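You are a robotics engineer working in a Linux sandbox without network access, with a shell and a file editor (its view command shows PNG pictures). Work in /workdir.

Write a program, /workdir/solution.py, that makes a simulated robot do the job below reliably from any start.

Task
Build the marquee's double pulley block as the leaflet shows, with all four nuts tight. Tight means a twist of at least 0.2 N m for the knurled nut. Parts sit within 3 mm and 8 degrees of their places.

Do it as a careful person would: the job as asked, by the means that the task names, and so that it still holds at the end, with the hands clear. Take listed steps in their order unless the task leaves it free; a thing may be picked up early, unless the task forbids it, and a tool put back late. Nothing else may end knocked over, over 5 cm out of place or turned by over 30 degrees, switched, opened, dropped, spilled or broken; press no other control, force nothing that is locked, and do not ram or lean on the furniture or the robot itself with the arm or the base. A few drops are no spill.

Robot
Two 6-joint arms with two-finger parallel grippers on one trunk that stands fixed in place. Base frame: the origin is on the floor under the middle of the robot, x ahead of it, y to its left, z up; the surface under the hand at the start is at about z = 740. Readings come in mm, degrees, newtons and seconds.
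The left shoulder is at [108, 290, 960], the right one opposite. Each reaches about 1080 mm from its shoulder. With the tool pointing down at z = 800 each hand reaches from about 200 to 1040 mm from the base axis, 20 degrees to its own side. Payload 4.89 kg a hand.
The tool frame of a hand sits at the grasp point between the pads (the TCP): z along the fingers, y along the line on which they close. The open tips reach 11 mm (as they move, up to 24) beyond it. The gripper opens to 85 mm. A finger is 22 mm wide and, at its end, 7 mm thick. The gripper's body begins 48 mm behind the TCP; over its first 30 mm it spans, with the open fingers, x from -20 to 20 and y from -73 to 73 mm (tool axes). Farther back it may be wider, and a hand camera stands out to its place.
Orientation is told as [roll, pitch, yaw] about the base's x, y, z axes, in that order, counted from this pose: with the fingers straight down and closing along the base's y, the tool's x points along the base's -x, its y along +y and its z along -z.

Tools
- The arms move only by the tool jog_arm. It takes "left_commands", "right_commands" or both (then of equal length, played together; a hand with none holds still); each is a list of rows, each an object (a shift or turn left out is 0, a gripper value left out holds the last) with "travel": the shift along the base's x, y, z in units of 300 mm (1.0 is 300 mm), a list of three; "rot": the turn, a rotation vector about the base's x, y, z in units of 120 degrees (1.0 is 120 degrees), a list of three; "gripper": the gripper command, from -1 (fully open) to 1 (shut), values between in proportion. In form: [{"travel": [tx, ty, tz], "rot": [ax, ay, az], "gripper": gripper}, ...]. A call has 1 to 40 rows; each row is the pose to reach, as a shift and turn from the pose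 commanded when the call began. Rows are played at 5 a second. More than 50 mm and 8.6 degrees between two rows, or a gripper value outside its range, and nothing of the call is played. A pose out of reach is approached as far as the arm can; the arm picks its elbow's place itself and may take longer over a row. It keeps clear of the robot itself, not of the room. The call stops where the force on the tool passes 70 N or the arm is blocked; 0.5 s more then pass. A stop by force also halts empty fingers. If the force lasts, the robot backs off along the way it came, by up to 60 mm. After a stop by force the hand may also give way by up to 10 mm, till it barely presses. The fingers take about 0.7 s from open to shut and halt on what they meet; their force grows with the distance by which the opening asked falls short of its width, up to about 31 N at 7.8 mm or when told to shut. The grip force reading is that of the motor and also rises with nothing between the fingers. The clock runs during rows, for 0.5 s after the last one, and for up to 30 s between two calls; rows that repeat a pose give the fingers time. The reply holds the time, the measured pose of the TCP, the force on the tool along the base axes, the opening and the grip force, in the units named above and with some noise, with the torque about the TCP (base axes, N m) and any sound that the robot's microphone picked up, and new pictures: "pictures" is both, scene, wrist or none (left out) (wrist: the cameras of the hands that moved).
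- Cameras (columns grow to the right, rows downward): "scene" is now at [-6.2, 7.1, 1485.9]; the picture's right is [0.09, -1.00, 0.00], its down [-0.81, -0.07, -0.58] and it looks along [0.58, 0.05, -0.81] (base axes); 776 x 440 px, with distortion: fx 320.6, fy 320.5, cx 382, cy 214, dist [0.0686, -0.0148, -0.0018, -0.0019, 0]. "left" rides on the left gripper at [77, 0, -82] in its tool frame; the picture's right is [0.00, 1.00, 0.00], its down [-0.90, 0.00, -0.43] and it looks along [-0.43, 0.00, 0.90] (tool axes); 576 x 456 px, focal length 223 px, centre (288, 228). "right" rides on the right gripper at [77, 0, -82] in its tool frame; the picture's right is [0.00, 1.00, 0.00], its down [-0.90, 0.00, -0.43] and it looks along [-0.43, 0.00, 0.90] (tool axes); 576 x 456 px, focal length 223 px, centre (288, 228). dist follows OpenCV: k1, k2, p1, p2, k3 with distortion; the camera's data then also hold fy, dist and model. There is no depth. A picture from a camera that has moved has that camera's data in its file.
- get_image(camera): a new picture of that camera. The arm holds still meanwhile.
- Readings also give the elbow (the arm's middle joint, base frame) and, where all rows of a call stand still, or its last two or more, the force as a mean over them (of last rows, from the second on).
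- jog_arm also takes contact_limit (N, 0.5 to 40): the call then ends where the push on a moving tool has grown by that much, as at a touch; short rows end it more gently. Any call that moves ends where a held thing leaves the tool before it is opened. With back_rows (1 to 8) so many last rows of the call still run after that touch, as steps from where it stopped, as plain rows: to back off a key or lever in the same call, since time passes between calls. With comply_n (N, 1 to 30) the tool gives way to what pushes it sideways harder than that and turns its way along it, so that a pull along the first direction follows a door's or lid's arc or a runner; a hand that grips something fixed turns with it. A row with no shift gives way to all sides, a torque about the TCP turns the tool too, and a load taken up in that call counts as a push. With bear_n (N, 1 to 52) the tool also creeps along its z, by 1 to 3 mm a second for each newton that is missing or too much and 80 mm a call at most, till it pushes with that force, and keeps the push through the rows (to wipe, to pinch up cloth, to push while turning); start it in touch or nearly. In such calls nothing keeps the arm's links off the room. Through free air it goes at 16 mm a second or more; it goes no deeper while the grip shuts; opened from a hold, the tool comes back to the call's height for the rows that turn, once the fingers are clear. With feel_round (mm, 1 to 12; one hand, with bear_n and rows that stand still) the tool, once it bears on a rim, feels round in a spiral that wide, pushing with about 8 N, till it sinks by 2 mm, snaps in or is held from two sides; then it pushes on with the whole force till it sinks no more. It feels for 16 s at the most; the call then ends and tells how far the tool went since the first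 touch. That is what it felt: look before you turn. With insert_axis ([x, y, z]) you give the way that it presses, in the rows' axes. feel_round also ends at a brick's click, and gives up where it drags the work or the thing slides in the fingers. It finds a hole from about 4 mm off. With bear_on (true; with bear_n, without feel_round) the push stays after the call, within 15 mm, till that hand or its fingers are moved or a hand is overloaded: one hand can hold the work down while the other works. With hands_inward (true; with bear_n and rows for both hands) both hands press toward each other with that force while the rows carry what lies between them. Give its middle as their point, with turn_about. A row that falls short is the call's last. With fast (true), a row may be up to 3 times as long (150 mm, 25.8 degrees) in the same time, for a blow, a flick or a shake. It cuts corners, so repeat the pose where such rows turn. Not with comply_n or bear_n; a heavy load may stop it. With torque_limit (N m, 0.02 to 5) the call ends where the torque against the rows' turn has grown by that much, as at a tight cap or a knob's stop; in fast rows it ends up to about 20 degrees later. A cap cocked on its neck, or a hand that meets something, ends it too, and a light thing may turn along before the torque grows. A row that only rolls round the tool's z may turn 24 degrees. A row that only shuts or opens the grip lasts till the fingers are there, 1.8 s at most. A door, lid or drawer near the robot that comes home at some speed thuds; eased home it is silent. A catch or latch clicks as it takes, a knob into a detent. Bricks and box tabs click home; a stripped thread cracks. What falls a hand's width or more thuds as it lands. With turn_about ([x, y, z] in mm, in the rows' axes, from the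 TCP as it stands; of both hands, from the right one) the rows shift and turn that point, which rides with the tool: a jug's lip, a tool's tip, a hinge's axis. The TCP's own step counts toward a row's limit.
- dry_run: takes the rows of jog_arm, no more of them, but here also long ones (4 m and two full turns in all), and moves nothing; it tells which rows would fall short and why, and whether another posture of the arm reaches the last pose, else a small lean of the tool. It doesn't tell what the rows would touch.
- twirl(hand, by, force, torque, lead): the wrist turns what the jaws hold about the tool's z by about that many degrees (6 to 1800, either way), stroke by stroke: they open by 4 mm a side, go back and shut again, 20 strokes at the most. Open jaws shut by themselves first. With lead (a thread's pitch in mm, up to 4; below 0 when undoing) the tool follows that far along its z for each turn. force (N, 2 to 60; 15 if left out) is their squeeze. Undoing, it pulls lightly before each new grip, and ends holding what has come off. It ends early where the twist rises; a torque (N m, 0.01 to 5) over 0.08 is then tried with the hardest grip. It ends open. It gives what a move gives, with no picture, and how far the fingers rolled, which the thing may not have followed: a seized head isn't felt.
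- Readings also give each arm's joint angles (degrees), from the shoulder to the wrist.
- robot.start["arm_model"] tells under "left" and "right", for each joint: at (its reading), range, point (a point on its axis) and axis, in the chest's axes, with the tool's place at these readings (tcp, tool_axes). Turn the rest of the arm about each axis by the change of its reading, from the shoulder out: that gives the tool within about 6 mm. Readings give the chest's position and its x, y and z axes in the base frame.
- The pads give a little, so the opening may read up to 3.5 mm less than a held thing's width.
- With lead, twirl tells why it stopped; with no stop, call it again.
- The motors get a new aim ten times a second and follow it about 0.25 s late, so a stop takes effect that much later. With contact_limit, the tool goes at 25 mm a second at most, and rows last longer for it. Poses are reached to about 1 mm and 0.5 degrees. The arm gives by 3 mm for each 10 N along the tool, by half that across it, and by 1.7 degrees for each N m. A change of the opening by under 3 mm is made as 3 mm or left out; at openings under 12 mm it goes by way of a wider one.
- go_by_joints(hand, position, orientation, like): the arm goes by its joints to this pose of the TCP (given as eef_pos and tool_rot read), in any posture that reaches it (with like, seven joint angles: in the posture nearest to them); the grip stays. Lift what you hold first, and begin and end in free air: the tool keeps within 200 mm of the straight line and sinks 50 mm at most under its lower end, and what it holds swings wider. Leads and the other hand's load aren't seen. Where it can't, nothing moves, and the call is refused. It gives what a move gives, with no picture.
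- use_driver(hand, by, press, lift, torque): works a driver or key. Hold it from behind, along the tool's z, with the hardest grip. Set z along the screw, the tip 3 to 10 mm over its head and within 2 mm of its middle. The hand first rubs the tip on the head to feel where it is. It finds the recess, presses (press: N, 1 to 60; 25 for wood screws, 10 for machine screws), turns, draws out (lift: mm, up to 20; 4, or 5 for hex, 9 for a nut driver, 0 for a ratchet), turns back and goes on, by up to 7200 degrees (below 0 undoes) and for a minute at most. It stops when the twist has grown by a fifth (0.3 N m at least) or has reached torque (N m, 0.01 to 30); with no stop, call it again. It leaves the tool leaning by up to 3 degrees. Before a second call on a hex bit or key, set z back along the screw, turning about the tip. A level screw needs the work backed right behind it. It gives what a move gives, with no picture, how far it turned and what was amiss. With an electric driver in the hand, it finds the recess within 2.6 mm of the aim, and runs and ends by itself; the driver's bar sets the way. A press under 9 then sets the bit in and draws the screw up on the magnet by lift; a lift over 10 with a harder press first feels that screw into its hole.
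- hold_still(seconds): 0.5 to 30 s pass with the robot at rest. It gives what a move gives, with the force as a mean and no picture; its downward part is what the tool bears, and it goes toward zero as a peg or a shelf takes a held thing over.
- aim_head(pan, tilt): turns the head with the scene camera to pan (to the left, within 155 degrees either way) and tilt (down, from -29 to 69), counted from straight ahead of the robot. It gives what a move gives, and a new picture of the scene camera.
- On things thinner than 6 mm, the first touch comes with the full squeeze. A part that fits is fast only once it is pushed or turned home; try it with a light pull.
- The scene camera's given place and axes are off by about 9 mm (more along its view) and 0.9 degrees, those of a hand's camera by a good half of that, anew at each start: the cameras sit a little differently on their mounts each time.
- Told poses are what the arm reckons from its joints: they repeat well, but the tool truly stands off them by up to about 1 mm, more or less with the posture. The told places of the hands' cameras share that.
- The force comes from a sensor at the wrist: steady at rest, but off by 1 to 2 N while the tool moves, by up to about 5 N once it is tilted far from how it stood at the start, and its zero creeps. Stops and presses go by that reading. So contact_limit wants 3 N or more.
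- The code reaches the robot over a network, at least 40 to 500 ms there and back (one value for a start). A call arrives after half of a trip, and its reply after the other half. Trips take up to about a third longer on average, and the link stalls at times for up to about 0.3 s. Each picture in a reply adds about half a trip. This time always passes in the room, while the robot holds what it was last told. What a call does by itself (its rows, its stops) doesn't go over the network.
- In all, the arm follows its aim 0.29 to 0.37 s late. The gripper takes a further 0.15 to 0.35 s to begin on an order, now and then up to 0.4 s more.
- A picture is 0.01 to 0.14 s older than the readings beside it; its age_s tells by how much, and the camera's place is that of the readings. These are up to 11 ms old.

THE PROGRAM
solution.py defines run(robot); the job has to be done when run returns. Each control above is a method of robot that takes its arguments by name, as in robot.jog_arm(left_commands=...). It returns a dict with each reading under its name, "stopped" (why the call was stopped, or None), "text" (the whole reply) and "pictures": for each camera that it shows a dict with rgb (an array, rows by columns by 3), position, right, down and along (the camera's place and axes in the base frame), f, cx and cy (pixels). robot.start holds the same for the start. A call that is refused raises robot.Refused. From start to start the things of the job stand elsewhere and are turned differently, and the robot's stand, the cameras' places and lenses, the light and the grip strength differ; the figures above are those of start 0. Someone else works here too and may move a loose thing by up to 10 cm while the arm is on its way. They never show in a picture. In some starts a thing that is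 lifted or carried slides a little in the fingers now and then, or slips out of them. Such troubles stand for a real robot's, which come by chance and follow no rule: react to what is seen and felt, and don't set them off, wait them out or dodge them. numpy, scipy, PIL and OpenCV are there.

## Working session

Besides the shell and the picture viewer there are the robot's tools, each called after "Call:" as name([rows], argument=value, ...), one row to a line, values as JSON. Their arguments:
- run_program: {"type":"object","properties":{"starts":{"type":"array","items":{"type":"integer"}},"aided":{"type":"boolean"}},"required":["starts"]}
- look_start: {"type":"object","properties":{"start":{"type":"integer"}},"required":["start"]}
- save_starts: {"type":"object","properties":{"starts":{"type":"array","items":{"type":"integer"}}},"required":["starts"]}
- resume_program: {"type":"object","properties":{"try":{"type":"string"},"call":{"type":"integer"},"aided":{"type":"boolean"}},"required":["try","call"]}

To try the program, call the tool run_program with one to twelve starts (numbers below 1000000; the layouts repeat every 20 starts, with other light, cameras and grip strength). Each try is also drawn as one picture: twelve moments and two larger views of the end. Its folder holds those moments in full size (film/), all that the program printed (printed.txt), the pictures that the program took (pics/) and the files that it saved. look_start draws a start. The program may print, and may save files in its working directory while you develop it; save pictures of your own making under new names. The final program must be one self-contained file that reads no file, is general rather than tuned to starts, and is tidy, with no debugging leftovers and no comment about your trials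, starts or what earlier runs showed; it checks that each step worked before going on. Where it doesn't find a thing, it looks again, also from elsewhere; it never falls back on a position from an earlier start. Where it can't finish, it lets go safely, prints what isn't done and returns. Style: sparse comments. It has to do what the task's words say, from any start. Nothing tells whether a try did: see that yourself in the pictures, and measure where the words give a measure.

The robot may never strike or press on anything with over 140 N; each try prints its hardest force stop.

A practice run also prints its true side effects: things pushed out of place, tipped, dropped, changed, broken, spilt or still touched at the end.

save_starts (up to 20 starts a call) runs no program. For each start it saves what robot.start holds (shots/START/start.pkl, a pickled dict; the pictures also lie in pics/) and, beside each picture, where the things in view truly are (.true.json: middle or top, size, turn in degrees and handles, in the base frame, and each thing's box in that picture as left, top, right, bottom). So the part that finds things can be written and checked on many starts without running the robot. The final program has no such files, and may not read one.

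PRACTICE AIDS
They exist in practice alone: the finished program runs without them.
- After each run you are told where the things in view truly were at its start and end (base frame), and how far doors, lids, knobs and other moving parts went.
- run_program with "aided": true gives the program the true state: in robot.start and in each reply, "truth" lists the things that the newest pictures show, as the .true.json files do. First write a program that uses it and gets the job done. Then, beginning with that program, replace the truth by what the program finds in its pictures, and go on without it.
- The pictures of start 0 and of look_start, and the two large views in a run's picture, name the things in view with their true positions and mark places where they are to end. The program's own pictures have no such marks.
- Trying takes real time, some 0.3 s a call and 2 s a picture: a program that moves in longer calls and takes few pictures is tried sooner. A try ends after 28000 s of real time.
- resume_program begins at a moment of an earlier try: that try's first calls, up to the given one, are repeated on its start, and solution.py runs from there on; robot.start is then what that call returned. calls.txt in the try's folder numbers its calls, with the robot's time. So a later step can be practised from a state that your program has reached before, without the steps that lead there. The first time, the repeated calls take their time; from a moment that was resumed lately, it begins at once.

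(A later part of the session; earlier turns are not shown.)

```bash
cd /workdir && sed -n 1,330p src/f_build.py
```

```text
# ---------------------------------------------------------------- the job

# part, bolt, height of its foot over that of the block
STEPS = [(SLEEVE, 1, 12.0), (SLEEVE, 2, 12.0),
         (LARGE, 1, 12.0), (SMALL, 2, 12.0), (SPACER, 0, 12.0), (SPACER, 3, 12.0), (PLATE, 1, 28.7),
         (LARGE, 1, 32.7), (SMALL, 2, 32.7), (SPACER, 0, 32.7), (SPACER, 3, 32.7), (CHEEK, 1, 49.4),
         (NUT, 1, 61.4), (NUT, 2, 61.4), (NUT, 0, 61.4), (NUT, 3, 61.4)]
SLEEVE_TOP = 48.2
PITCH, TIGHT, FIRM = 1.25, 0.2, 0.33
NUT_OPEN = 35.0
CRUISE = TABLE_Z + 130
BACK = frame((0, 0, -24))
PECKS = [(0, 0), (-1, 0), (1, 0), (0, 1), (0, -1), (-1.3, 1.3), (1.3, -1.3), (1.3, 1.3), (-1.3, -1.3), (-2.2, 0), (2.2, 0)]


def grip_width(kind, x=0.0):
    """The opening with the 22 mm wide pads centred at x."""
    return 2 * kind.half_width(np.clip(0.0, x - 11, x + 11))


def opening(kind, grip):
    return kind.height if abs(grip[2, 1]) > 0.9 else grip_width(kind, grip[0, 3])


def grips_on(thing):
    """Pairs of a tool pose in the part's frame and what speaks against it."""
    kind = thing.kind
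    if not kind.round:
        tips = max(1.2 - max(0.0, thing.pose[2, 3] - TABLE_Z), kind.height - 10)
        places = (0, -8, 8, 25, 40) if kind is PLATE else (8, 0, -8, 25, 40)
        return [(frame((x, 0, tip_reach(grip_width(kind, x)) + tips), yaw) @ DOWN, 0.3 * i)
                for i, x in enumerate(places) for yaw in (0, 180)]
    r, h = kind.radius, kind.height
    across, endwise = (DOWN @ frame((0, 0, -tip_reach(width))) for width in (2 * r, h))
    if tilt_of(thing.pose) < 35:
        return [(frame((0, 0, max(2.5, h - 16)), yaw) @ across, 0) for yaw in range(0, 360, 10)]
    # A slanted grip can stand a lying ring up; the others only carry it to where there is room for that.
    slanted = frame((min(r - 7.6, 4), 0, max(10.6, h - 20)), 180, 55) @ across
    others = [frame((min(r - 1.5, 8), 0, h / 2), 180, 90) @ across]
    others += [frame((min(r - 1.5, 8), y, h / 2), 180, 90) @ frame(yaw=90) @ endwise for y in (0, 6, -6)]
    return [(end @ grip, 0 if grip is slanted else 7 + abs(grip[1, 3]) / 6)
            for grip in [slanted] + others for end in (np.eye(4), frame((0, 0, h), roll=180))]


def is_tight(twists):
    """Judges a nut by the twists read after each small turn. Weak fingers slip before FIRM, and are given more turns."""
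    twists = np.array(twists)
    return (twists > FIRM).any() or (twists > TIGHT + 0.01).sum() > 1 and (twists[:-8] > TIGHT - 0.03).sum() > 1


class Builder:
    def __init__(self, robot):
        self.robot, self.bench = robot, Bench()
        self.arms = [Arm(robot, "left"), Arm(robot, "right")]
        self.lost, self.tried_on, self.tight = {}, None, []

    def steps_left(self):
        return STEPS[len(self.bench.block.parts) if self.bench.block else 0:]

    def park(self, arm):
        if np.linalg.norm((arm.pose - arm.home)[:3, 3]) > 15:
            arm.travel(arm.home, CRUISE + 20)

    def move(self, arm, goal, **options):
        for other in self.arms:
            if other is not arm and not other.bearing:
                self.park(other)
        arm.travel(goal, CRUISE, **options)

    def look_from(self, arm, at, yaw=0.0, pitch=0.0):
        pose = arm.within_reach(frame(at, yaw, pitch) @ DOWN)
        leaflet = self.bench.leaflet
        while leaflet and leaflet.distance(carry(pose, hand_points(85))).min() < 20:
            pose = frame(-20 * leaflet.pose[:3, 0]) @ pose
        self.move(arm, pose, width=None if arm.held else 85)
        return arm.look()

    def arm_for(self, point):
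        return min(self.arms, key=lambda a: abs(a.stretch(point) - 520) - 150 * (apart(a.pose, a.home) > 15)
                   - 500 * a.reaches(point))

    # -------- looking round

    def survey(self, arm):
        bench, side = self.bench, arm.side
        views = [self.look_from(arm, (x, y * side, TABLE_Z + 190), pitch=pitch)
                 for x, y, pitch in ((380, 360, 12), (620, 330, -20), (620, 60, -20), (380, 80, 12))]
        for view in views:
            bench.floor.add(view)
        bench.leaflet = bench.floor.leaflet()
        sightings = [(view, thing) for view in views for thing in spot_all(view)]
        if not sightings:
            raise Trouble("no parts are to be seen")
        x, y = np.median([thing.pose[:2, 3] for _, thing in sightings], 0)
        at = np.array([np.clip(x, 420, 560), side * np.clip(side * y, 0, 300), TABLE_Z + 160])
        for turn in (-100, 0, 100):
            views.append(self.look_from(arm, at, arm.easy_yaw(at) + turn))
            sightings += [(views[-1], thing) for thing in spot_all(views[-1])]
        things = calibrate(arm, views, sightings)
        log("CAL", arm.name, as_step(arm.mount), arm.table, len(things))  # DEV
        return views, things

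    def take_stock(self):
        bench = self.bench
        surveys = [self.survey(arm) for arm in self.arms[::-1]]
        views = [view for own, _ in surveys for view in own]
        bench.floor = Floor()
        for view in views:
            bench.floor.add(view)
        bench.leaflet = bench.floor.leaflet()
        things = [thing for _, own in surveys for thing in own]
        for thing in sorted(things, key=lambda t: (t.kind is not BASE, t.kind.round, -t.score)):
            bench.enter(thing)
        for view in views:
            bench.update(view)
        if not self.search(BASE, 1, np.array([600, 0])):
            raise Trouble("the bolted cheek isn't to be seen")

    def examine(self, kind, points, feet):
        """Looks from three sides for a fallen part near some points, at these heights over the table."""
        bench, at = self.bench, np.r_[np.mean(points, 0)[:2], CRUISE + 10]
        arm = self.arm_for(at)
        views = [self.look_from(arm, at, arm.easy_yaw(at) + turn) for turn in (-70, 0, 70)]
        if kind.round:
            found = hunt(views, kind, points, feet, bench.solids())
        else:
            found = hunt_flat(views, kind, at, feet)
        log("EXAMINE", kind.name, at, *((found.middle, tilt_of(found.pose), found.score) if found else ()))  # DEV
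        if found and found.score > 0.6:
            standing = kind.round and tilt_of(found.pose) < 0.1
            bench.loose.append(Thing(kind, found.pose) if standing else found)

    def search(self, kind, count, near):
        """Looks over the table and on what lies there, outward from a point, till so many parts of a kind are known."""
        bench, examined = self.bench, []

        def done():
            return len(bench.all_of(kind)) >= count

        def scan(spot):
            at = np.r_[spot, TABLE_Z + 150]
            view = self.look_from(self.arm_for(at), at)
            for point in bench.strangers(view) * (kind is not BASE):
                if not done() and len(examined) < 10 and all(np.linalg.norm(point - p) > 30 for p in examined):
                    examined.append(point)
                    self.examine(kind, [point], (0, 14))
            bench.update(view)

        spots = [np.array(spot, float) for spot in product((400, 600, 780), range(-480, 601, 180))]
        tops = [top for top in bench.tops() if kind is not BASE]
        looks = [(np.linalg.norm(spot - near[:2]), scan, (spot,)) for spot in [near[:2] + (30, 0)] + spots]
        looks += [(np.linalg.norm(points[:, :2] - near[:2], axis=1).min() + 200, self.examine, (kind, points, feet))
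                  for points, feet in tops]
        for _, look, arguments in sorted(looks, key=lambda each: each[0]):
            if not done():
                look(*arguments)
        return done()

    # -------- planning

    def rate(self, arm, tool, width, solids):
        """How good a pose of the hand is: its clearance in mm, up to 8, less a little for strain."""
        if not arm.can_take(tool):
            return -np.inf
        strain = abs(arm.twist(tool)) / 100 + max(0.0, abs(arm.stretch(tool[:3, 3]) - 560) - 230) / 30
        sunk = max(0.0, arm.table - carry(tool, hand_points(width))[:, 2].min())
        way = [tool, tool @ BACK] if tilt_of(tool) > 20 else [tool]
        return min(clearance(pose, width, solids, 8.0) for pose in way) - strain - 5 * sunk

    def plan(self, thing, goal, arms):
        """The best (rating, arm, grip) to take a thing and bring it to the goal, if there is one."""
        kind, plans = thing.kind, []
        grips, solids = grips_on(thing), self.bench.solids(but=thing)
        for arm in arms:
            taking, laying = (
                np.array([self.rate(arm, pose @ grip, opening(kind, grip) + 10, solids) - cost for grip, cost in grips])
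                for pose in (thing.pose, thing.pose if goal is None else goal))
            laying = laying.max() if kind.round else laying
            both = np.minimum(taking, laying) + 0.2 * (taking + laying)
            plans.append((both.max(), arm, grips[both.argmax()][0]))
        return max(plans, key=lambda p: p[0])

    def uncover(self, kind):
        """Seeks what has been lost and, if none is known, a part of this kind, also under the drilled cheek."""
        bench = self.bench
        for lost, near in list(self.lost.items()):
            self.search(lost, sum(step[0] is lost for step in self.steps_left()), near)
            del self.lost[lost]
        for cheek in bench.all_of(CHEEK):
            if not bench.all_of(kind) and tilt_of(cheek.pose) > 3:
                self.shift(cheek, lambda pose: cheek.at(pose).distance(cheek.middle) > 90)
                self.search(kind, 1, cheek.middle)
        if not any(self.search(kind, 1, bench.block.middle) for _ in range(2)):
            raise Impasse(f"no {kind.name} is to be found")

    def choose(self, kind, goal):
        """The arm and the part to use. Stands up what has fallen, clears the way or hands a part over where needed."""
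        bench = self.bench
        for tries in range(8):
            self.uncover(kind)
            fallen = [thing for thing in bench.loose if isinstance(thing, Ring)]
            plans = [(*self.plan(thing, None if fallen else goal, self.arms), thing) for thing in fallen or bench.all_of(kind)]
            rating, arm, grip, thing = max(plans, key=lambda p: p[0] + (apart(p[1].pose, p[1].home) > 15))
            log("plans", [(round(float(p[0]), 1), p[1].name, p[3].pose[:3, 3]) for p in plans])  # DEV
            in_way = [other for other in bench.loose if other is not thing and rating > -np.inf
                      and clearance(thing.pose @ grip, opening(thing.kind, grip) + 6, [other], 1.0) < -1.5]
            if in_way and tries < 2:
                self.shift(in_way[0])
            elif fallen:
                self.shift(thing)
            elif rating == -np.inf:
                self.shift(thing, lambda pose: self.plan(thing.at(pose), goal, self.arms)[0] > 0)
            else:
                return arm, thing
        raise Trouble(f"no hand can bring a {kind.name} to its place")

    # -------- taking

    def find_again(self, view, thing):
        kind, others = thing.kind, [s for s in self.bench.solids(but=thing) if s.distance(thing.pose[:3, 3]) < 90]
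        if isinstance(thing, Ring):
            fit = refine(thing, [view], (0.2, 0.2, 0.2, 0.1, 0.1, 0.01), others, NARROW)
            fit.pose, fit.score = thing.pose, fit.score + 0.15
        elif kind.round:
            foot = view.arm.table if thing.pose[2, 3] < TABLE_Z + 4 else thing.pose[2, 3]
            rough = match(view, kind, thing.pose[:2, 3], 8, foot, most=1)
            fit = refine((rough or [thing])[0], [view], STANDING, others, NARROW)
        else:
            fit = refine(thing, [view], LOOSE, ranges=WIDE)
        log("found", kind.name, as_step(fit.pose), fit.score, fit.share)  # DEV
        if fit.score < 0.6 or fit.share < 0.4 or is_gone(view, fit):
            self.lost[kind] = thing.middle
            self.bench.forget(thing)
            raise Trouble(f"the {kind.name} is no longer where it was seen")
        thing.pose = fit.pose

    def take(self, arm, thing, goal=None):
        kind, bench, fallen = thing.kind, self.bench, isinstance(thing, Ring)
        grasp = thing.pose @ self.plan(thing, goal, [arm])[2]
        over = frame((*(thing.middle if fallen else grasp[:3, 3])[:2], max(CRUISE, grasp[2, 3] + 35)), yaw_of(grasp))
        self.move(arm, over @ DOWN, width=85 if fallen else min(85, grip_width(kind) + 30))
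        view = arm.look()
        bench.update(view)
        self.find_again(view, thing)
        rating, _, grip = self.plan(thing, goal, [arm])
        if rating == -np.inf:
            raise Trouble(f"the {arm.name} hand doesn't reach the {kind.name}")
        width = opening(kind, grip)
        self.move(arm, thing.pose @ grip @ BACK, width=width + (10 if rating > 0 else 6))
        if not fallen:
            self.find_again(arm.look(), thing)
        grasp = thing.pose @ grip
        if apart(grasp @ BACK, arm.aim) > 1:
            arm.go(grasp @ BACK)
        if arm.lower(grasp, 6) > 2:
            self.lost[kind] = thing.middle
            bench.forget(thing)
            raise Trouble(f"the fingers met something beside the {kind.name}")
        arm.grip(0)
        bench.forget(thing)
        if abs(arm.width - width + 0.3) > 2 + fallen:
            self.lost[kind] = thing.middle
            raise Trouble(f"the fingers closed to {arm.width:.1f} mm on what should be a {kind.name}")
        held = arm.held = thing.at(inverse(arm.pose) @ thing.pose)
        arm.held_width = arm.width
        if not kind.round:
            self.measure_held(arm, [arm.look()])
            return
        held.pose[1, 3] -= held.middle[1]
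        if held.pose[2, 2] > 0:
            held.pose = held.pose @ frame((0, 0, kind.height), roll=180)

    def measure_held(self, arm, views):
        held = arm.held
        fits = [refine(held.at(view.tool @ held.pose), [view], STANDING if held.kind.round else LOOSE) for view in views]
        step = as_step(inverse(views[-1].tool @ held.pose) @ fits[-1].pose)
        log("held", as_step(DOWN @ held.pose), "+", step, "q", *[f.score for f in fits], fits[0].share)  # DEV
        if min(fit.score for fit in fits) < 0.45 or held.kind.round and np.linalg.norm(step[:3]) > 1.8:
            raise Trouble(f"the {held.kind.name} doesn't sit in the fingers as it should")
        held.pose = held.pose @ nudge(step * (0.5 if held.kind.round else 1.0))

    def let_go(self, arm):
        if arm.squeezing or arm.held:
            arm.grip(arm.width + 9)
        arm.held, arm.bearing = None, False
        if arm.aim[2, 3] < CRUISE - 1:
            arm.go(raised(arm.aim, CRUISE - arm.aim[2, 3]), stride=30)

    def place_for(self, arm, suits):
        """The held part at the nearest free place of the table that suits, or None."""
        bench, held, solids = self.bench, arm.held, self.bench.solids()
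        kind, now, lean = held.kind, arm.pose @ held.pose, tilt_of(held.pose)
        yaws = yaw_of(now) + np.array([0, 30, -30, 60, -60, 90, -90] + [120, -120, 150, -150, 180] * bool(lean > 20))
        for margin in (40, 24, 12)[int(lean < 20):]:
            for place in bench.floor.free_places(kind, solids, now[:3, 3], yaws, margin):
                laid = Thing(kind, place)
                if kind.round and lean > 70:
                    laid = Ring.around(kind, place[:3, 3] + (0, 0, kind.radius), yaw_of(place), 90)
                if (arm.reaches(place[:3, 3], 20) and self.rate(arm, laid.pose @ inverse(held.pose), round(arm.width) + 10, solids) > 3
                        and (self.plan(laid, None, self.arms)[0] > 6 if isinstance(laid, Ring) else suits(place))):
                    return laid
        return None

    def set_down(self, arm, suits=lambda pose: True):
        bench, held = self.bench, arm.held
        height = BOLT_TOP + 25
        if arm.lower(raised(arm.aim, max(1.0, arm.table + height - (arm.aim @ held.pose)[2, 3])), 12) > 3:
            self.give_up(arm)
            raise Trouble(f"the {held.kind.name} doesn't come up")
        for _ in range(4):
            laid = self.place_for(arm, suits) or self.place_for(arm, lambda pose: True)
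            if laid is None:
                break
            tool = laid.pose @ inverse(held.pose)
            self.move(arm, raised(tool, height), stride=30)
            bench.update(arm.look())
            if min(s.distance(carry(laid.pose, held.kind.rims[:, :3] * (1, 1, 0.2))).min() for s in bench.solids()) > 8:
                arm.go(raised(tool, 30), stride=20)
                arm.lower(raised(tool, -4), 5, stride=3)
                bench.loose.append(laid)
                self.let_go(arm)
                return
        self.give_up(arm)
        raise Trouble(f"there is no free place for the {held.kind.name}")

    def give_up(self, arm):
        """Lowers the held part till it rests on something, and lets go of it."""
        self.lost[arm.held.kind] = arm.pose[:3, 3]
        if not arm.has_lost():
            arm.lower(raised(arm.aim, arm.table - (arm.aim @ arm.held.pose)[2, 3]), 5)
```

```bash
cd /workdir && sed -n 330,640p src/f_build.py
```

```text
            arm.lower(raised(arm.aim, arm.table - (arm.aim @ arm.held.pose)[2, 3]), 5)
        self.let_go(arm)

    def shift(self, thing, suits=lambda pose: True):
        rating, arm, _ = self.plan(thing, None, self.arms)
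        if rating == -np.inf:
            raise Impasse(f"no hand reaches the {thing.kind.name}")
        self.take(arm, thing)
        self.set_down(arm, suits)

    def free_hands(self):
        for arm in sorted(self.arms, key=lambda a: a.bearing):
            if arm.held:
                arm.grip(0)
                (self.give_up if arm.has_lost() else self.set_down)(arm)
            if arm.bearing:
                self.park(self.arms[arm is self.arms[0]])
            self.let_go(arm)

    def attempt(self, step, *arguments):
        for tries_left in range(9, -1, -1):
            try:
                self.free_hands()
                return step(*arguments)
            except (Trouble, self.robot.Refused) as trouble:
                log("TROUBLE", trouble)  # DEV
                if not tries_left:
                    raise Impasse(trouble) from None
                print(f"Trying again: {trouble}.")

    # -------- fitting

    def find_block(self, arm, views, maybe=None):
        """Fits the block to the views. If it isn't there, seeks it from higher up, and the step must begin anew."""
        bench, before = self.bench, self.bench.block.pose
        if bench.locate_block(views, maybe):
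            if apart(before, bench.block.pose) < 15 and abs(wrap(yaw_of(before) - yaw_of(bench.block.pose))) < 10:
                return
        else:
            middle = carry(before, (27, 0, 200))
            for step in ((40, 0, 0), (0, 120, 0), (0, -120, 0), (-80, 0, 0)):
                if bench.locate_block([self.look_from(arm, middle + step)], maybe):
                    break
        raise Trouble("the block isn't where it was")

    def gap_under(self, view, part):
        """How far over its seat a part sits on its bolt, or None if it isn't there."""
        block, kind = self.bench.block, part.kind
        seat = block.pose @ part.pose
        model = Ring(kind, seat) if kind.round and kind is not NUT else part
        play = (0.01, 0.01, 3, 0.01, 0.01, 0.01) if kind.round else (0.1, 0.1, 3, 1, 2, 0.3)
        for gaps in (np.arange(0, 10, 3), np.arange(12, BOLT_TOP + 2 - part.pose[2, 3], 3)):
            fit = max((refine(model.at(raised(seat, gap)), [view], play, [block]) for gap in gaps), key=lambda f: f.score)
            eased = refine(fit, [view], (0.3, 0.3, 0.3, 0.01, 0.01, 0.01), [block], NARROW)
            log("GAP", as_step(inverse(seat) @ fit.pose), fit.score, eased.score, fit.share)  # DEV
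            if max(fit.score, eased.score) > (0.59 if kind is NUT else 0.66) and fit.share > 0.4:
                return fit.pose[2, 3] - seat[2, 3]
        return None

    def thread_on(self, arm, part):
        """Brings the held part down over the bolts to its seat."""
        bench, kind = self.bench, part.kind
        seat, turn = part.pose[2, 3], np.eye(4)
        if kind.round:
            turns = [frame(yaw=yaw) for yaw in range(0, 360, 10)]
            tools = [bench.block.pose @ part.pose @ t @ inverse(arm.held.pose) for t in turns]
            middle = carry(bench.block.pose, (27, 0, 0))
            turn = turns[np.argmax([self.rate(arm, tool, arm.width + 10, bench.solids())
                                    - np.linalg.norm((carry(tool, CAMERA_AT) - middle)[:2]) / 50 for tool in tools])]

        def tool_at(height, shift=(0, 0)):
            pose = bench.block.pose @ raised(part.pose, height - seat) @ turn @ inverse(arm.held.pose)
            return pose @ frame((*shift, 0))

        self.tried_on = part
        self.move(arm, tool_at(BOLT_TOP + 25, (0, 0 if kind.round else 70)), stride=30)
        views = []
        for side in (0,) if kind.round else (70, -70):
            arm.go(arm.within_reach(tool_at(BOLT_TOP + (8 if kind.round else 12), (0, side))), stride=25)
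            views.append(arm.look())
        self.measure_held(arm, views)
        self.find_block(arm, views)
        arm.go(tool_at(BOLT_TOP + 8), tool_at(BOLT_TOP + 2.5), stride=20)
        shift = self.pass_rim(arm, tool_at, BOLT_TOP)
        if kind in (LARGE, SMALL, PLATE):
            if arm.lower(tool_at(SLEEVE_TOP + 2.5, shift), 7) > 2:
                raise Trouble(f"the {kind.name} stuck on the way down")
            shift = self.pass_rim(arm, tool_at, SLEEVE_TOP, shift)
        left = arm.lower(tool_at(BOLT_TOP - 8 if kind is NUT else seat, shift), 7)
        log("SEAT", kind.name, left)  # DEV
        if left > 3:
            raise Trouble(f"the {kind.name} stuck on the way down")

    def pass_rim(self, arm, tool_at, height, centre=(0, 0)):
        """Tries round a centre till the held part slips over a rim at this height. Gives the shift that did it."""
        free = arm.force[2]
        for i, shift in enumerate(np.add(PECKS, centre)):
            if i:
                arm.go(raised(arm.aim, 6), tool_at(height + 2.5, shift), stride=3)
            arm.go(tool_at(height - 3.5, shift), stride=1.5)
            log("PROBE", arm.held.kind.name, height, shift, arm.force[2] - free, as_step(inverse(arm.aim) @ arm.pose))  # DEV
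            if arm.force[2] - free < 3.5:
                return shift
        raise Trouble(f"the {arm.held.kind.name} didn't go on")

    def inspect(self, part):
        """Looks at a part's place on the block. Gives the arm that looked and the gap under the part."""
        at = np.r_[(self.bench.block.pose @ part.pose)[:2, 3], CRUISE]
        arm = max(self.arms, key=lambda a: (a.reaches(at), -np.linalg.norm(a.pose[:3, 3] - at)))
        for turn in (None, -50, 50):
            there = turn is None and np.linalg.norm(arm.pose[:3, 3] - at) < 45
            view = arm.look() if there else self.look_from(arm, at, arm.easy_yaw(at) + (turn or 0))
            self.find_block(arm, [view], part)
            gap = self.gap_under(view, part)
            if gap is not None:
                break
        return arm, gap

    def fit(self, part):
        bench, kind = self.bench, part.kind
        log("=====", kind.name, part.pose[:3, 3])  # DEV
        allowed = 5.0 if kind.round and kind is not NUT else 2.8
        arm, gap = self.inspect(part) if self.tried_on is part else (None, None)
        self.tried_on = None if gap is None else part
        if gap is None or gap > (9.5 if kind is NUT else allowed):
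            goal = bench.block.pose @ part.pose
            arm, thing = self.choose(kind, goal) if gap is None else (arm, part.at(raised(goal, gap)))
            self.take(arm, thing, goal)
            self.thread_on(arm, part)
        if kind is NUT:
            self.run_down(arm, part)
        self.let_go(arm)
        gap = self.inspect(part)[1]
        if gap is None or gap > allowed:
            raise Trouble(f"the {kind.name} isn't on its seat")
        bench.block.parts.append(part)

    # -------- nuts

    def nut_gap(self, arm, nut):
        view = arm.look()
        self.find_block(arm, [view])
        gap = self.gap_under(view, nut)
        if gap is None:
            raise Trouble("the nut isn't to be seen on its bolt")
        return gap

    def nut_grasp(self, nut, gap=0.0):
        return carry(self.bench.block.pose @ nut.pose, (0, 0, tip_reach(grip_width(NUT)) + 3 + max(gap, 0.0)))

    def stroke(self, arm, point, solids, longest):
        """The twist to begin at and the length of the longest stroke that keeps the hand clear."""
        twists = np.arange(-150, 151, 10)
        room = [clearance(arm.twisted(point, twist), NUT_OPEN, solids, 40.0) for twist in twists]
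        for count in range(longest // 10, 3, -1):
            windows = [(min(room[i - count:i + 1]) - abs(twists[i] - 5 * count) / 50, twists[i])
                       for i in range(count, len(twists))]
            if max(windows)[0] > 8:
                log("stroke", max(windows), count)  # DEV
                return max(windows)[1], 10 * count
        raise Trouble("there is no room to turn the nut")

    def run_down(self, arm, nut):
        """Spins the nut down, with a light grip, to its seat."""
        arm.grip(NUT_OPEN)
        arm.held, seated = None, False
        for _ in range(4):
            gap = self.nut_gap(arm, nut)
            if gap < (2.0 if seated else 1.0):
                return
            first, length = self.stroke(arm, self.nut_grasp(nut), self.bench.solids(but=self.bench.block), 290)
            gap = min(gap + 0.3, 7.4)
            while gap > 0.1:
                arm.roll(arm.twist(arm.aim) - first, NUT_OPEN)
                start = arm.twisted(self.nut_grasp(nut, gap), first)
                if np.linalg.norm((start - arm.aim)[:3, 3]) > 0.7:
                    arm.lower(start, 6)
                sink = min(gap, length / 360 * PITCH)
                arm.roll(sink / PITCH * 360, grip_width(NUT) - 3, sink, torque_limit=0.12)
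                seated = arm.stopped
                gap = 0.0 if seated else gap - sink
            arm.grip(NUT_OPEN)
        raise Trouble("the nut doesn't run down")

    def square_up(self):
        """Lays the block crosswise and in the open, unless it lies so, where a hand can work on either end."""
        bench = self.bench

        def handy(pose):
            ends = sorted(carry(pose, [(BOLTS[0], 0, 0), (BOLTS[3], 0, 0)]), key=lambda end: -end[1])
            middle = np.mean(ends, 0)
            return (abs(abs(yaw_of(pose)) - 90) < 25 and abs(middle[1]) < 160
                    and all(arm.reaches(point, 50) for arm, end in zip(self.arms, ends) for point in (end, middle))
                    and (not bench.leaflet or bench.leaflet.distance(ends).min() > 80))

        if handy(bench.block.pose):
            return
        places = bench.floor.free_places(PLATE, bench.solids(but=bench.block), bench.block.pose[:3, 3],
                                         [np.copysign(90, yaw_of(bench.block.pose))], 25)
        goal = next((pose for pose in places if all(handy(frame(step) @ pose) for step in ((15, 15, 0), (15, -15, 0)))), None)
        if goal is None:
            return
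        grips = [raised(grip, 42) for grip, _ in grips_on(bench.block)[:2]]
        _, arm, grip = max(((sum(self.rate(arm, pose @ grip, 75, bench.solids(but=bench.block))
                                 for pose in (bench.block.pose, goal)), arm, grip)
                            for arm in self.arms for grip in grips), key=lambda way: way[0])
        self.move(arm, raised(bench.block.pose @ grip, 60), width=78)
        self.find_block(arm, [arm.look()])
        arm.go(raised(bench.block.pose @ grip, 30))
        if arm.lower(bench.block.pose @ grip, 6) > 2:
            raise Trouble("the fingers met something beside the block")
        arm.grip(0)
        arm.go(raised(arm.aim, 22), raised(goal @ grip, 22), stride=12)
        bench.block.pose = arm.pose @ inverse(grip)
        if not arm.stopped:
            arm.lower(raised(arm.aim, arm.table - bench.block.pose[2, 3] - 1), 6, stride=3)
        bench.block.pose[2, 3] = arm.table
        arm.grip(78)
        self.let_go(arm)
        if not bench.locate_block([arm.look()]) or not handy(bench.block.pose):
            raise Trouble("the block didn't come to lie crosswise")

    def hold_end(self, bolt):
        """Takes hold of the top cheek by an end bolt, leaning outward. Gives the arm that does."""
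        bench, outward = self.bench, np.sign(BOLTS[bolt])
        arm = max(self.arms, key=lambda a: a.side * outward * bench.block.pose[1, 0])
        width = grip_width(CHEEK, BOLTS[bolt] - 2 * outward)
        grip = frame((BOLTS[bolt] - 5 * outward, 0, 48), 90 - 90 * outward, 45) @ DOWN @ frame((0, 0, -tip_reach(width)))
        self.move(arm, raised(bench.block.pose @ grip, 50), width=width + 16)
        self.find_block(arm, [arm.look()])
        arm.go(raised(bench.block.pose @ grip, 30))
        if arm.lower(bench.block.pose @ grip, 7) > 2:
            raise Trouble("the fingers met something beside the block")
        arm.grip(0)
        arm.bearing = True
        if abs(arm.width - width) > 3.5:
            raise Trouble("the holding hand didn't get hold of the block")
        return arm

    def tighten(self, arm, nut, holder):
        solids = self.bench.solids(but=self.bench.block) + [Boxes(holder.pose, hand_boxes(holder.width))]
        first, length = self.stroke(arm, self.nut_grasp(nut), solids, 240)
        self.move(arm, arm.twisted(self.nut_grasp(nut, 20), first), width=NUT_OPEN)
        self.nut_gap(arm, nut)
        if arm.lower(arm.twisted(self.nut_grasp(nut), first), 6) > 2:
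            raise Trouble("the fingers met something beside the nut")
        for _ in range(600 // length):
            arm.roll(length, 0, step=12, torque_limit=0.12)
            seated = arm.stopped
            arm.roll(arm.twist(arm.aim) - first, NUT_OPEN)
            if seated:
                break
        zeros, twists = [], []
        for _ in range(8):
            zeros.append(arm.moment[2])
            for _ in range(5):
                if not is_tight(twists):
                    arm.roll(8, 0, step=4)
                    twists.append(arm.moment[2] - np.mean(zeros))
            gripped = abs(arm.width - grip_width(NUT)) < 2 and np.linalg.norm(arm.force[:2]) < 12
            log("TWISTS", np.array(twists), np.array(zeros), gripped)  # DEV
            arm.roll(arm.twist(arm.aim) - first, NUT_OPEN)
            if not gripped:
                break
            if is_tight(twists):
                self.let_go(arm)
                return
        raise Trouble("a nut doesn't get tight")

    def tighten_half(self, held_bolt):
        """Tightens the two nuts that are the farthest from an end bolt, while the other hand holds that end."""
        nuts = [part for part in self.bench.block.parts if part.kind is NUT and part not in self.tight
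                and abs(part.pose[0, 3] - BOLTS[held_bolt]) > 80]
        log("===== tighten", held_bolt)  # DEV
        self.square_up()
        holder = self.hold_end(held_bolt)
        for nut in nuts:
            self.tighten(self.arms[holder is self.arms[0]], nut, holder)
            self.tight.append(nut)

    def build(self):
        self.attempt(self.take_stock)
        self.robot.stock()  # DEV
        for kind, bolt, seat in self.steps_left():
            self.attempt(self.fit, Thing(kind, frame((BOLTS[bolt], 0, seat))))
        if len(self.bench.block.parts) < 16: return  # DEV
        for held_bolt in (3, 0):
            self.attempt(self.tighten_half, held_bolt)
        self.robot.after(globals())  # DEV

    def withdraw(self):
        for arm in self.arms:
            self.park(arm)


def run(robot):
    robot = Rec(robot)  # DEV
    builder = Builder(robot)
    robot.watch(builder, globals())  # DEV
    for task in (builder.build, lambda: builder.attempt(builder.withdraw)):
        try:
            task()
        except Impasse as reason:
            print(f"Stopped: {reason}.")
    for kind, bolt, _ in builder.steps_left():
        print(f"Not done: {kind.name} on bolt {bolt + 1}.")
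    if len(builder.tight) < len(BOLTS):
        print(f"Not done: tightening of {len(BOLTS) - len(builder.tight)} of the nuts.")
    else:
        print("The block is built and all four nuts are tight.")
```

View /workdir/start0/pics/000_scene.png

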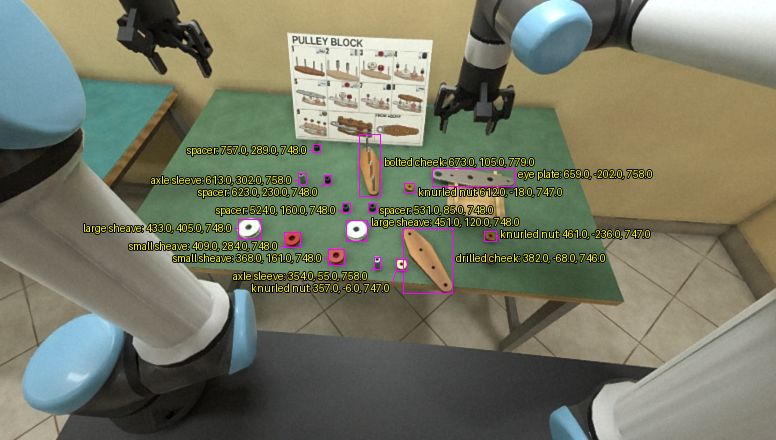

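```bash
cd /workdir && grep "^X" runs/019_start25/log.txt | cut -c1-170 | head -120; cat exp.py; cat exp2.py
```

```text
X nut 1 at 0.0 zero -0.03
X 1 +10  161:2 (810.0, 802.0, 817.0) 171:1 181:1 (809.0, 802.0, 817.0) 191:-1 201:0 211:10 217:9 221:18 (809.0, 802.0, 818.0) 227:27 yaw -59.0
X 1 +0.5  227:14 (809.0, 802.0, 817.0) 227:18 227:19 227:12 227:16 227:21 (809.0, 802.0, 818.0) 227:20 227:20 227:19 227:17 (809.0, 802.0, 817.0) yaw -59.0
X 1 -0.5  227:9 (809.0, 802.0, 818.0) 226:-12 (809.0, 802.0, 817.0) 226:-17 226:-7 227:-8 226:-9 227:-8 227:-8 227:-9 226:-8 227:-8 227:-8 yaw -59.0
X 1 -3  227:-23 (809.0, 802.0, 817.0) 227:-27 (809.0, 802.0, 818.0) 225:-27 223:-24 (810.0, 802.0, 818.0) yaw -55.0
X 1 +1.5  223:7 (809.0, 802.0, 817.0) 223:3 222:2 223:4 223:3 223:13 223:18 (810.0, 802.0, 818.0) 223:16 (809.0, 802.0, 817.0) 223:21 (809.0, 802.0, 818.0) 223:1 (809.0, 
X 1 -0.5  224:3 (809.0, 802.0, 817.0) 223:-2 223:-8 223:-8 223:-10 223:-8 223:-11 223:-9 223:-9 223:-8 224:-9 223:-9 223:-7 223:-8 yaw -55.0
X 1 +4  223:2 (809.0, 802.0, 817.0) 224:3 223:3 223:5 224:3 223:4 224:3 223:4 224:3 224:3 223:-1 223:5 223:2 223:4 223:4 223:3 223:3 223:5 223:1 223:4 yaw -55.0
# dev experiment: torque against true nut angle
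b=builder;R=b.robot;L,Rr=b.arms
last={}
def note_wrap(arm):
    old=arm.note
    def note(r):
        last['r']=r;return old(r)
    arm.note=note
for a in b.arms:note_wrap(a)
tot={}
def angle(k):
    T=last['r']['truth'];B=[t for t in T if t['name'].startswith(('bolted','drilled'))][0];M=inverse(frame(B['centre'],B['yaw']))
    for t in T:
        if t['name'].startswith('knur') and np.argmin(abs(np.array(BOLTS)-26-carry(M,t['centre'])[0]))==k:
            y=t['yaw']-B['yaw'];p,s=tot.get(k,(y,0));s+=(p-y+90)%360-90;tot[k]=(y,s);return s
    return np.nan
def goto(arm,k,holder):
    nut=[p for p in b.bench.block.parts if p.kind is NUT and p.pose[0,3]==BOLTS[k]][0]
    solids=b.bench.solids(but=b.bench.block)+[Boxes(holder.pose,hand_boxes(holder.width))]
    first,length=b.stroke(arm,b.nut_grasp(nut),solids,200)
    b.move(arm,arm.twisted(b.nut_grasp(nut,20),first),width=NUT_OPEN);b.nut_gap(arm,nut)
    arm.lower(arm.twisted(b.nut_grasp(nut),first),6)
    log('X nut',k,'at',angle(k),'zero',arm.moment[2])
    return first,length
def steps(arm,k,d,n,until=9):
    s=''
    for i in range(n):
        arm.jog([np.array([0,0,0,0,0,-d],float)]);s+=f' {angle(k):.0f}:{arm.moment[2]*100:.0f}'
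        if abs(arm.moment[2])>until:break
    log(f'X {k} {d:+g}',s,'Fz',arm.force[2])
def seat(arm,k,first,length):
    for _ in range(3):
        arm.roll(length,0,step=12,torque_limit=0.12);st=arm.stopped;log('X seat',k,angle(k),bool(st))
        arm.roll(arm.twist(arm.aim)-first+20*bool(st),NUT_OPEN)
        if st:break
    arm.grip(0)
exec(open('/workdir/exp2.py').read())
STEPS[:]=[(SPACER,0,12.),(SPACER,0,28.8),(SPACER,0,45.6),(NUT,1,61.4),(NUT,0,62.4)]
def zs(k):
    T=last['r']['truth'];B=[t for t in T if t['name'].startswith('bolted')][0];M=inverse(frame(B['centre'],B['yaw']))
    for t in T:
        if t['name'].startswith('knur') and t['centre'][2]>780 and np.argmin(abs(np.array(BOLTS)-26-carry(M,t['centre'])[0]))==k:
            y=t['yaw']-B['yaw'];p,s=tot.get(k,(y,0));s+=(p-y+90)%360-90;tot[k]=(y,s)
            return s,(t['centre'][2],t['foot_top_z'][0],B['foot_top_z'][1]),y
    return np.nan,None,0
def walk(arm,k,d,n,until=9):
    s='';z0=None
    for i in range(n):
        arm.jog([np.array([0,0,-d/360*PITCH,0,0,-d],float)]);a,z,y=zs(k);s+=f' {a:.0f}:{arm.moment[2]*100:.0f}'+(f' {z}' if z!=z0 else '');z0=z
        if abs(arm.moment[2])>until:break
    log(f'X {k} {d:+g}',s,'yaw',y);return abs(arm.moment[2])>until
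def protocol(_):
    bench=b.bench;holder=max(b.arms,key=lambda a:a.side*bench.block.pose[1,0]);arm=b.arms[holder is b.arms[0]]
    width=grip_width(CHEEK,107);grip=frame((104,0,9.5),0,45)@DOWN@frame((0,0,-tip_reach(width)))
    b.move(holder,raised(bench.block.pose@grip,80),width=width+16);b.find_block(holder,[holder.look()])
    holder.go(bench.block.pose@frame((50,0,80))@grip,bench.block.pose@frame((50,0,10))@grip);holder.lower(bench.block.pose@frame((8,0,0))@grip,7);holder.grip(0);holder.bearing=True
    for k in (1,0):
        first,length=goto(arm,k,holder)
        for s in range(5):
            arm.grip(0);hit=walk(arm,k,10,length//10,0.25);arm.roll(arm.twist(arm.aim)-first+40*hit,NUT_OPEN)
            if hit:break
        arm.grip(0)
        walk(arm,k,0.5,10,0.25);walk(arm,k,-0.5,12);walk(arm,k,-3,4);walk(arm,k,1.5,20,0.45);walk(arm,k,-0.5,14);walk(arm,k,4,20)
        arm.grip(NUT_OPEN);b.let_go(arm)
    holder.grip(width+16);holder.go(bench.block.pose@frame((50,0,10))@grip)
    raise Impasse('exp')
old=b.build
def build():
    old();protocol(0)
b.build=build
```

```bash
cd /workdir && cat rec.py; cat exp_protocol.py; ls runs; cat runs/018_start24/printed.txt | tail -30
```

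```text
# dev only: logs every call of the robot
import pickle,time,numpy as np,cv2
LOG=open('log.txt','a',buffering=1)
np.set_printoptions(suppress=True,precision=2,linewidth=200)
def log(*a):print(*[round(float(x),2) if isinstance(x,(float,np.floating)) else x for x in a],file=LOG)
def dump(b):
    n=b.bench;T=lambda t:t and (t.kind.name,t.pose)
    return dict(lost={k.name:v for k,v in b.lost.items()},arms={a.name:(a.mount,a.table,T(a.held)) for a in b.arms},loose=[T(t) for t in n.loose],block=n.block and (n.block.pose,[T(p) for p in n.block.parts]),rack=n.rack and n.rack.pose,leaflet=n.leaflet and (n.leaflet.pose,n.leaflet.half_width),bare=np.packbits(n.floor.bare))
class Rec:
    def __init__(s,robot,n=0):
        s._r=robot;s.start=robot.start;s.Refused=robot.Refused;s.n=n;s.t0=time.time();s.f=open('calls.pkl','wb');s.b=None
    def watch(s,b,G):
        import json
        s.b=b;s.G=G;s.cfg=cfg=json.load(open('/workdir/cfg.json'))
        if 'steps' in cfg:del G['STEPS'][cfg['steps']:]
        if 'hook' in cfg:exec(open('/workdir/'+cfg['hook']).read(),dict(G,builder=b,cfg=cfg))
        if 'try' not in cfg:return
        f=open('/workdir/runs/'+cfg['try']+'/calls.pkl','rb')
        while True:
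            c=pickle.load(f)
            if c[0]>cfg['call'] and 'state' in c[3]:break
        st=c[3]['state'];s.n=cfg['call'];K={k.name:k for k in G.values() if isinstance(k,G['Kind'])};b=s.b.bench
        T=lambda t:t and G['Ring' if K[t[0]].round and G['tilt_of'](t[1])>2 else 'Thing'](K[t[0]],t[1])
        b.loose=[T(t) for t in st['loose']];b.block=G['Block'](st['block'][0]);b.block.parts=[T(t) for t in st['block'][1]]
        b.rack=G['Boxes'](st['rack'],G['REST']);b.leaflet=G['Leaflet'](*st['leaflet']);b.floor.bare=np.unpackbits(st['bare'])[:b.floor.bare.size].reshape(b.floor.bare.shape)>0
        for a in s.b.arms:a.mount,a.table,h=st['arms'][a.name];a.held=T(h);a.held_width=a.width
        s.b.lost={K[k]:v for k,v in st.get('lost',{}).items()}
        pickle.dump((s.n,'start',{},{k:v for k,v in s.start.items() if k!='pictures'}),s.f)
        s.b.take_stock=lambda:exec(cfg.get('do',''),dict(G,builder=s.b))
    def after(s,G):
        if 'after' in s.cfg:exec(open('/workdir/'+s.cfg['after']).read(),dict(G,builder=s.b))
    def stock(s):
        n=s.b.bench
        log('STOCK',{k:sum(t.kind.name==k for t in n.loose) for k in sorted({t.kind.name for t in n.loose})},'leaflet',n.leaflet and (n.leaflet.pose[:2,3],n.leaflet.pose[1,0].round(2),round(n.leaflet.half_width)))
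        im=np.dstack([n.floor.white*120,n.floor.bare*120,n.floor.bare*0]).astype(np.uint8)
        for t in n.solids():
            for h in(3,18):im[t.distance(n.floor.grid+(0,0,h))<0,2]=255
        cv2.imwrite('floor.png',im[::-1,::-1])
    def __getattr__(s,name):
        def call(**kw):
            s.n+=1
            try:r=getattr(s._r,name)(**kw)
            except s.Refused as e:log(f'  #{s.n} REFUSED',name,e);raise
            d={k:v for k,v in r.items() if k!='pictures'}
            if name=='get_image' and s.b:d['state']=dump(s.b)
            pickle.dump((s.n,name,kw,d),s.f);s.f.flush()
            if name=='get_image':log(f'  #{s.n} pic',kw['camera'],*[(t['name'][:7],t['centre'],t['yaw']) for t in r.get('truth',[]) if t['name'][:4] in('knur','bolt') and t['centre'][2]>770]);return r
            if name=='dry_run':log(f'  #{s.n} dry',r['text']);return r
            h='left' if 'left_commands' in kw or kw.get('hand')=='left' else 'right'
            rows=kw.get(h+'_commands');o={k[:4]:v for k,v in kw.items() if 'commands' not in k and k!='hand'}
            extra=[l for l in r['text'].split('\n') if not l.startswith(('time','left_','right_','left joints','right joints','chest','head','truth','stopped'))]
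            c=lambda v:','.join(f'{x:g}' for x in np.round(v,2))
            log(f"  #{s.n} {r.get('time'):.0f}s/{time.time()-s.t0:.0f} {name[:3]} {h[0]}",len(rows) if rows else '',c(np.round(np.array(rows[-1].get('travel',[0,0,0]))*300,1)) if rows else '',o or '','->',c(r[h+'_eef_pos']),c(r[h+'_tool_rot']),'F',c(r.get(h+'_mean force',r[h+'_contact_force'])),'M',c(r[h+'_moment']),'w',r[h+'_grip_width'],round(r[h+'_gripper_force']),(r['stopped'] or '').replace('the force on the tool changed by as much as was asked','CONTACT').split('; the commanded')[0],extra or '')
            return r
        return call
def push(arm,k,d,n):
    s='';A=[]
    for i in range(n):
        arm.jog([np.array([0,0,0,0,0,-d],float)]);A.append(angle(k));s+=f' {A[-1]:.0f}:{arm.moment[2]*100:.0f}'
        if arm.moment[2]>0.43 or len(A)>6 and A[-1]-A[-7]<2:break
    log(f'X {k} {d:+g}',s,'Fz',arm.force[2],'g',last['r'][arm.name+'_gripper_force'])
done=set()
def half(p,hb,ks):
    b.square_up();holder=b.hold_end(hb);arm=b.arms[holder is b.arms[0]]
    for k in ks:
        if (p,k) in done:continue
        first,length=goto(arm,k,holder)
        if p==0:seat(arm,k,first,length)
        else:arm.grip(0)
        push(arm,k,6 if p==0 else 5,min(24,(length-20)//6))
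        if p==2:steps(arm,k,-3,5)
        arm.grip(NUT_OPEN);b.let_go(arm);done.add((p,k))
def protocol(_):
    for p in range(3):
        log('X pass',p)
        for hb,ks in ((3,(1,0)),(0,(2,3))):b.attempt(half,p,hb,ks)
    raise Impasse('exp')
b.tighten_half=protocol
002_start7
003_start0
004_start0
004_start1
004_start15
004_start17
004_start4
004_start6
005_start9
006_start20
006_start23
007_start20
007_start23
008_start20
008_start23
009_start20
010_start20
011_start21
011_start24
011_start26
011_start28
011_start30
011_start33
011_start35
011_start37
012_start21
012_start24
012_start26
012_start28
012_start33
012_start35
013_start35
014_start24
015_start37
016_start35
017_start35
018_start21
018_start22
018_start24
018_start25
018_start27
018_start30
018_start37
018_start38
019_start24
019_start25
Trying again: the spacer left the fingers.
Trying again: the knurled nut doesn't sit in the fingers as it should.
Stopped: exp.
Not done: tightening of 4 of the nuts.
```

```bash
cd /workdir && grep -l " twi " runs/*/log.txt; grep -h " twi " runs/*/log.txt | cut -c1-420 | head -30; ls runs/018_start24 runs/002_start7; grep -h twirl runs/*/calls.txt | head
```

```text
runs/008_start20/log.txt
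runs/010_start20/log.txt
runs/013_start35/log.txt
  #322 764s/754 twi l   {'by': 720, 'forc': 15, 'torq': 0.35, 'lead': 1.25} -> 699.4,111.3,834.2 1.1,0.2,-7.3 F 0.03,0.12,-0.23 M -0.04,-0.01,0 w 38.3  ['fingers rolled: 720.0', 'strokes: 6']
  #324 820s/858 twi l   {'by': 720, 'forc': 15, 'torq': 0.35, 'lead': 1.25} -> 698.9,111.6,832.2 1,0.4,-7 F 0.25,-0.14,-0.15 M 0.07,0.06,-0.01 w 38.3  ['fingers rolled: 720.0', 'strokes: 6']
  #326 877s/989 twi l   {'by': 720, 'forc': 15, 'torq': 0.35, 'lead': 1.25} -> 699.3,111.7,830.6 1.4,0.3,-6.5 F -0.03,-0.31,-0.26 M 0.07,0.02,0 w 38.3  ['fingers rolled: 720.0', 'strokes: 6']
  #328 953s/1198 twi l   {'by': 720, 'forc': 15, 'torq': 0.35, 'lead': 1.25} -> 700.8,111.6,830.8 1,1.9,-53 F 0.08,0.09,-0.1 M -0.03,0.02,-0.01 w 38.9  ['fingers rolled: 581.0', 'strokes: 10']
  #330 1029s/1391 twi l   {'by': 720, 'forc': 15, 'torq': 0.35, 'lead': 1.25} -> 701.1,110.9,831.1 1.3,1.7,-48.8 F 0.27,-0.34,-0.19 M 0.04,0.06,-0.01 w 38.9  ['fingers rolled: 532.0', 'strokes: 10']
  #332 1094s/1565 twi l   {'by': 720, 'forc': 15, 'torq': 0.35, 'lead': 1.25} -> 701,112,832.3 1.6,2.7,-51 F 0.12,-0.37,-0.37 M 0.04,0.02,-0.01 w 38.3  ['fingers rolled: 542.0', 'strokes: 8']
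  #355 1192s/1709 twi r   {'by': 720, 'forc': 15, 'torq': 0.35, 'lead': 1.25} -> 644.4,104.1,833.5 -0.9,0.8,29.8 F -0.56,0.25,-0.72 M -0.04,-0.07,0 w 38.3  ['fingers rolled: 720.0', 'strokes: 6']
  #357 1249s/1814 twi r   {'by': 720, 'forc': 15, 'torq': 0.35, 'lead': 1.25} -> 644.4,104,831.3 -1.4,0.8,30.1 F -0.34,-0.14,-0.71 M 0.03,-0.03,0 w 38.3  ['fingers rolled: 720.0', 'strokes: 6']
  #359 1306s/1940 twi r   {'by': 720, 'forc': 15, 'torq': 0.35, 'lead': 1.25} -> 643.9,103.9,828.4 -1.8,0.5,30.4 F -0.44,-0.37,-0.96 M 0.07,-0.1,0.01 w 38.3  ['fingers rolled: 720.0', 'strokes: 6']
  #361 1368s/2126 twi r   {'by': 720, 'forc': 15, 'torq': 0.35, 'lead': 1.25} -> 643.3,103.3,827.5 -2.4,-0.2,-2.8 F -0.61,-0.31,-0.78 M 0.12,-0.05,-0.02 w 38.3  ['fingers rolled: 382.0', 'strokes: 8']
  #363 1446s/2371 twi r   {'by': 720, 'forc': 15, 'torq': 0.35, 'lead': 1.25} -> 644,103.4,826.6 -0.5,-2.1,-57.6 F -0.53,-0.11,-1.01 M 0.02,-0.07,-0.03 w 39.3  ['fingers rolled: 593.0', 'strokes: 9']
  #365 1502s/2541 twi r   {'by': 720, 'forc': 15, 'torq': 0.35, 'lead': 1.25} -> 643.8,103.4,826.3 -1.2,-2.3,-56.1 F -0.56,0.2,-0.75 M 0,-0.08,0 w 38.0  ['fingers rolled: 720.0', 'strokes: 5']
  #398 1612s/2687 twi l   {'by': 720, 'forc': 15, 'torq': 0.35, 'lead': 1.25} -> 657,217.3,832.6 0.8,0.4,-97.7 F 0.22,-0.11,-0.5 M 0.03,0.04,-0.03 w 38.3  ['fingers rolled: 720.0', 'strokes: 5']
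  #400 1666s/2791 twi l   {'by': 720, 'forc': 15, 'torq': 0.35, 'lead': 1.25} -> 656.5,217.6,830.2 1.2,-0.4,-97.1 F 0.06,0.03,-0.33 M 0.02,-0.01,-0.02 w 38.3  ['fingers rolled: 720.0', 'strokes: 5']
  #402 1720s/2937 twi l   {'by': 720, 'forc': 15, 'torq': 0.35, 'lead': 1.25} -> 657,218.7,828.5 1.7,-0.9,-96.9 F 0.15,-0.95,-0.22 M 0.09,0.03,-0.04 w 38.3  ['fingers rolled: 720.0', 'strokes: 5']
  #404 1777s/3120 twi l   {'by': 720, 'forc': 15, 'torq': 0.35, 'lead': 1.25} -> 656.7,218.5,829.2 1.4,-1.2,-95.6 F 0.47,-0.18,0.02 M 0.05,0.07,-0.04 w 38.3  ['fingers rolled: 720.0', 'strokes: 5']
  #406 1832s/3288 twi l   {'by': 720, 'forc': 15, 'torq': 0.35, 'lead': 1.25} -> 657.1,219.7,829.8 0.7,-1.5,-94.4 F 0.12,-0.51,-0.24 M 0.08,0.01,-0.03 w 38.3  ['fingers rolled: 720.0', 'strokes: 5']
  #408 1888s/3486 twi l   {'by': 720, 'forc': 15, 'torq': 0.35, 'lead': 1.25} -> 656.7,220.1,830.7 0.4,-1.1,-93.1 F -0.27,-0.41,-0.08 M 0.08,0.01,0 w 38.3  ['fingers rolled: 720.0', 'strokes: 5']
  #430 1974s/3668 twi l   {'by': 720, 'forc': 15, 'torq': 0.35, 'lead': 1.25} -> 746.7,363.1,833.3 0.5,0,-122 F -0.22,-0.38,-0.12 M 0.04,-0.04,-0.04 w 38.3  ['fingers rolled: 720.0', 'strokes: 5']
  #432 2029s/3808 twi l   {'by': 720, 'forc': 15, 'torq': 0.35, 'lead': 1.25} -> 746.4,363.7,830.3 0.3,-0.7,-121.9 F -0.01,-0.06,-0.28 M 0.01,-0.03,-0.03 w 38.3  ['fingers rolled: 720.0', 'strokes: 5']
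  #434 2085s/3971 twi l   {'by': 720, 'forc': 15, 'torq': 0.35, 'lead': 1.25} -> 746.4,363.7,828.8 0.6,-0.4,-121.8 F -0.06,-0.4,-0.3 M 0.1,-0.01,-0.04 w 38.3  ['fingers rolled: 720.0', 'strokes: 5']
  #436 2126s/4090 twi l   {'by': 720, 'forc': 15, 'torq': 0.35, 'lead': 1.25} -> 745.1,364.5,828.9 -0.5,0,-17.4 F 0.03,-0.22,0.13 M 0.02,0.03,-0.03 w 38.3 the twist at the wrist rose to the torque asked for ['fingers rolled: 241.0', 'strokes: 4']
  #427 1028s/1341 twi l   {'by': 60, 'forc': 15, 'torq': 0.3, 'lead': 1.25} -> 689.5,112.3,829.1 0,0.1,-25.4 F 0.08,0.02,-0.24 M 0,-0.02,-0.01 w 38.3  ['fingers rolled: 60.0', 'strokes: 1']
  #564 1128s/673 twi r   {'by': 120, 'forc': 60, 'torq': 0.4} -> 636.5,110.4,827.8 0.3,-0.1,13 F 0.45,0.02,-1.53 M 0,0.06,0.02 w 38.7 0  ['fingers rolled: 120.0', 'strokes: 2']
  #565 1138s/748 twi r   {'by': 120, 'forc': 60, 'torq': 0.4} -> 635,107.7,828.3 -0.4,0.1,-107.1 F -0.17,-0.13,-2.59 M -0.01,0.03,0 w 39.6 0  ['fingers rolled: 120.0', 'strokes: 2']
runs/002_start7:
pics

runs/018_start24:
calls.pkl
calls.txt
film
film.png
floor.png
log.txt
pics
printed.txt
solution.py
220 378.8 s twirl
222 409.6 s twirl
322 764.0 s twirl
324 820.3 s twirl
326 876.9 s twirl
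328 952.9 s twirl
330 1028.7 s twirl
332 1093.7 s twirl
355 1192.0 s twirl
357 1249.1 s twirl
```

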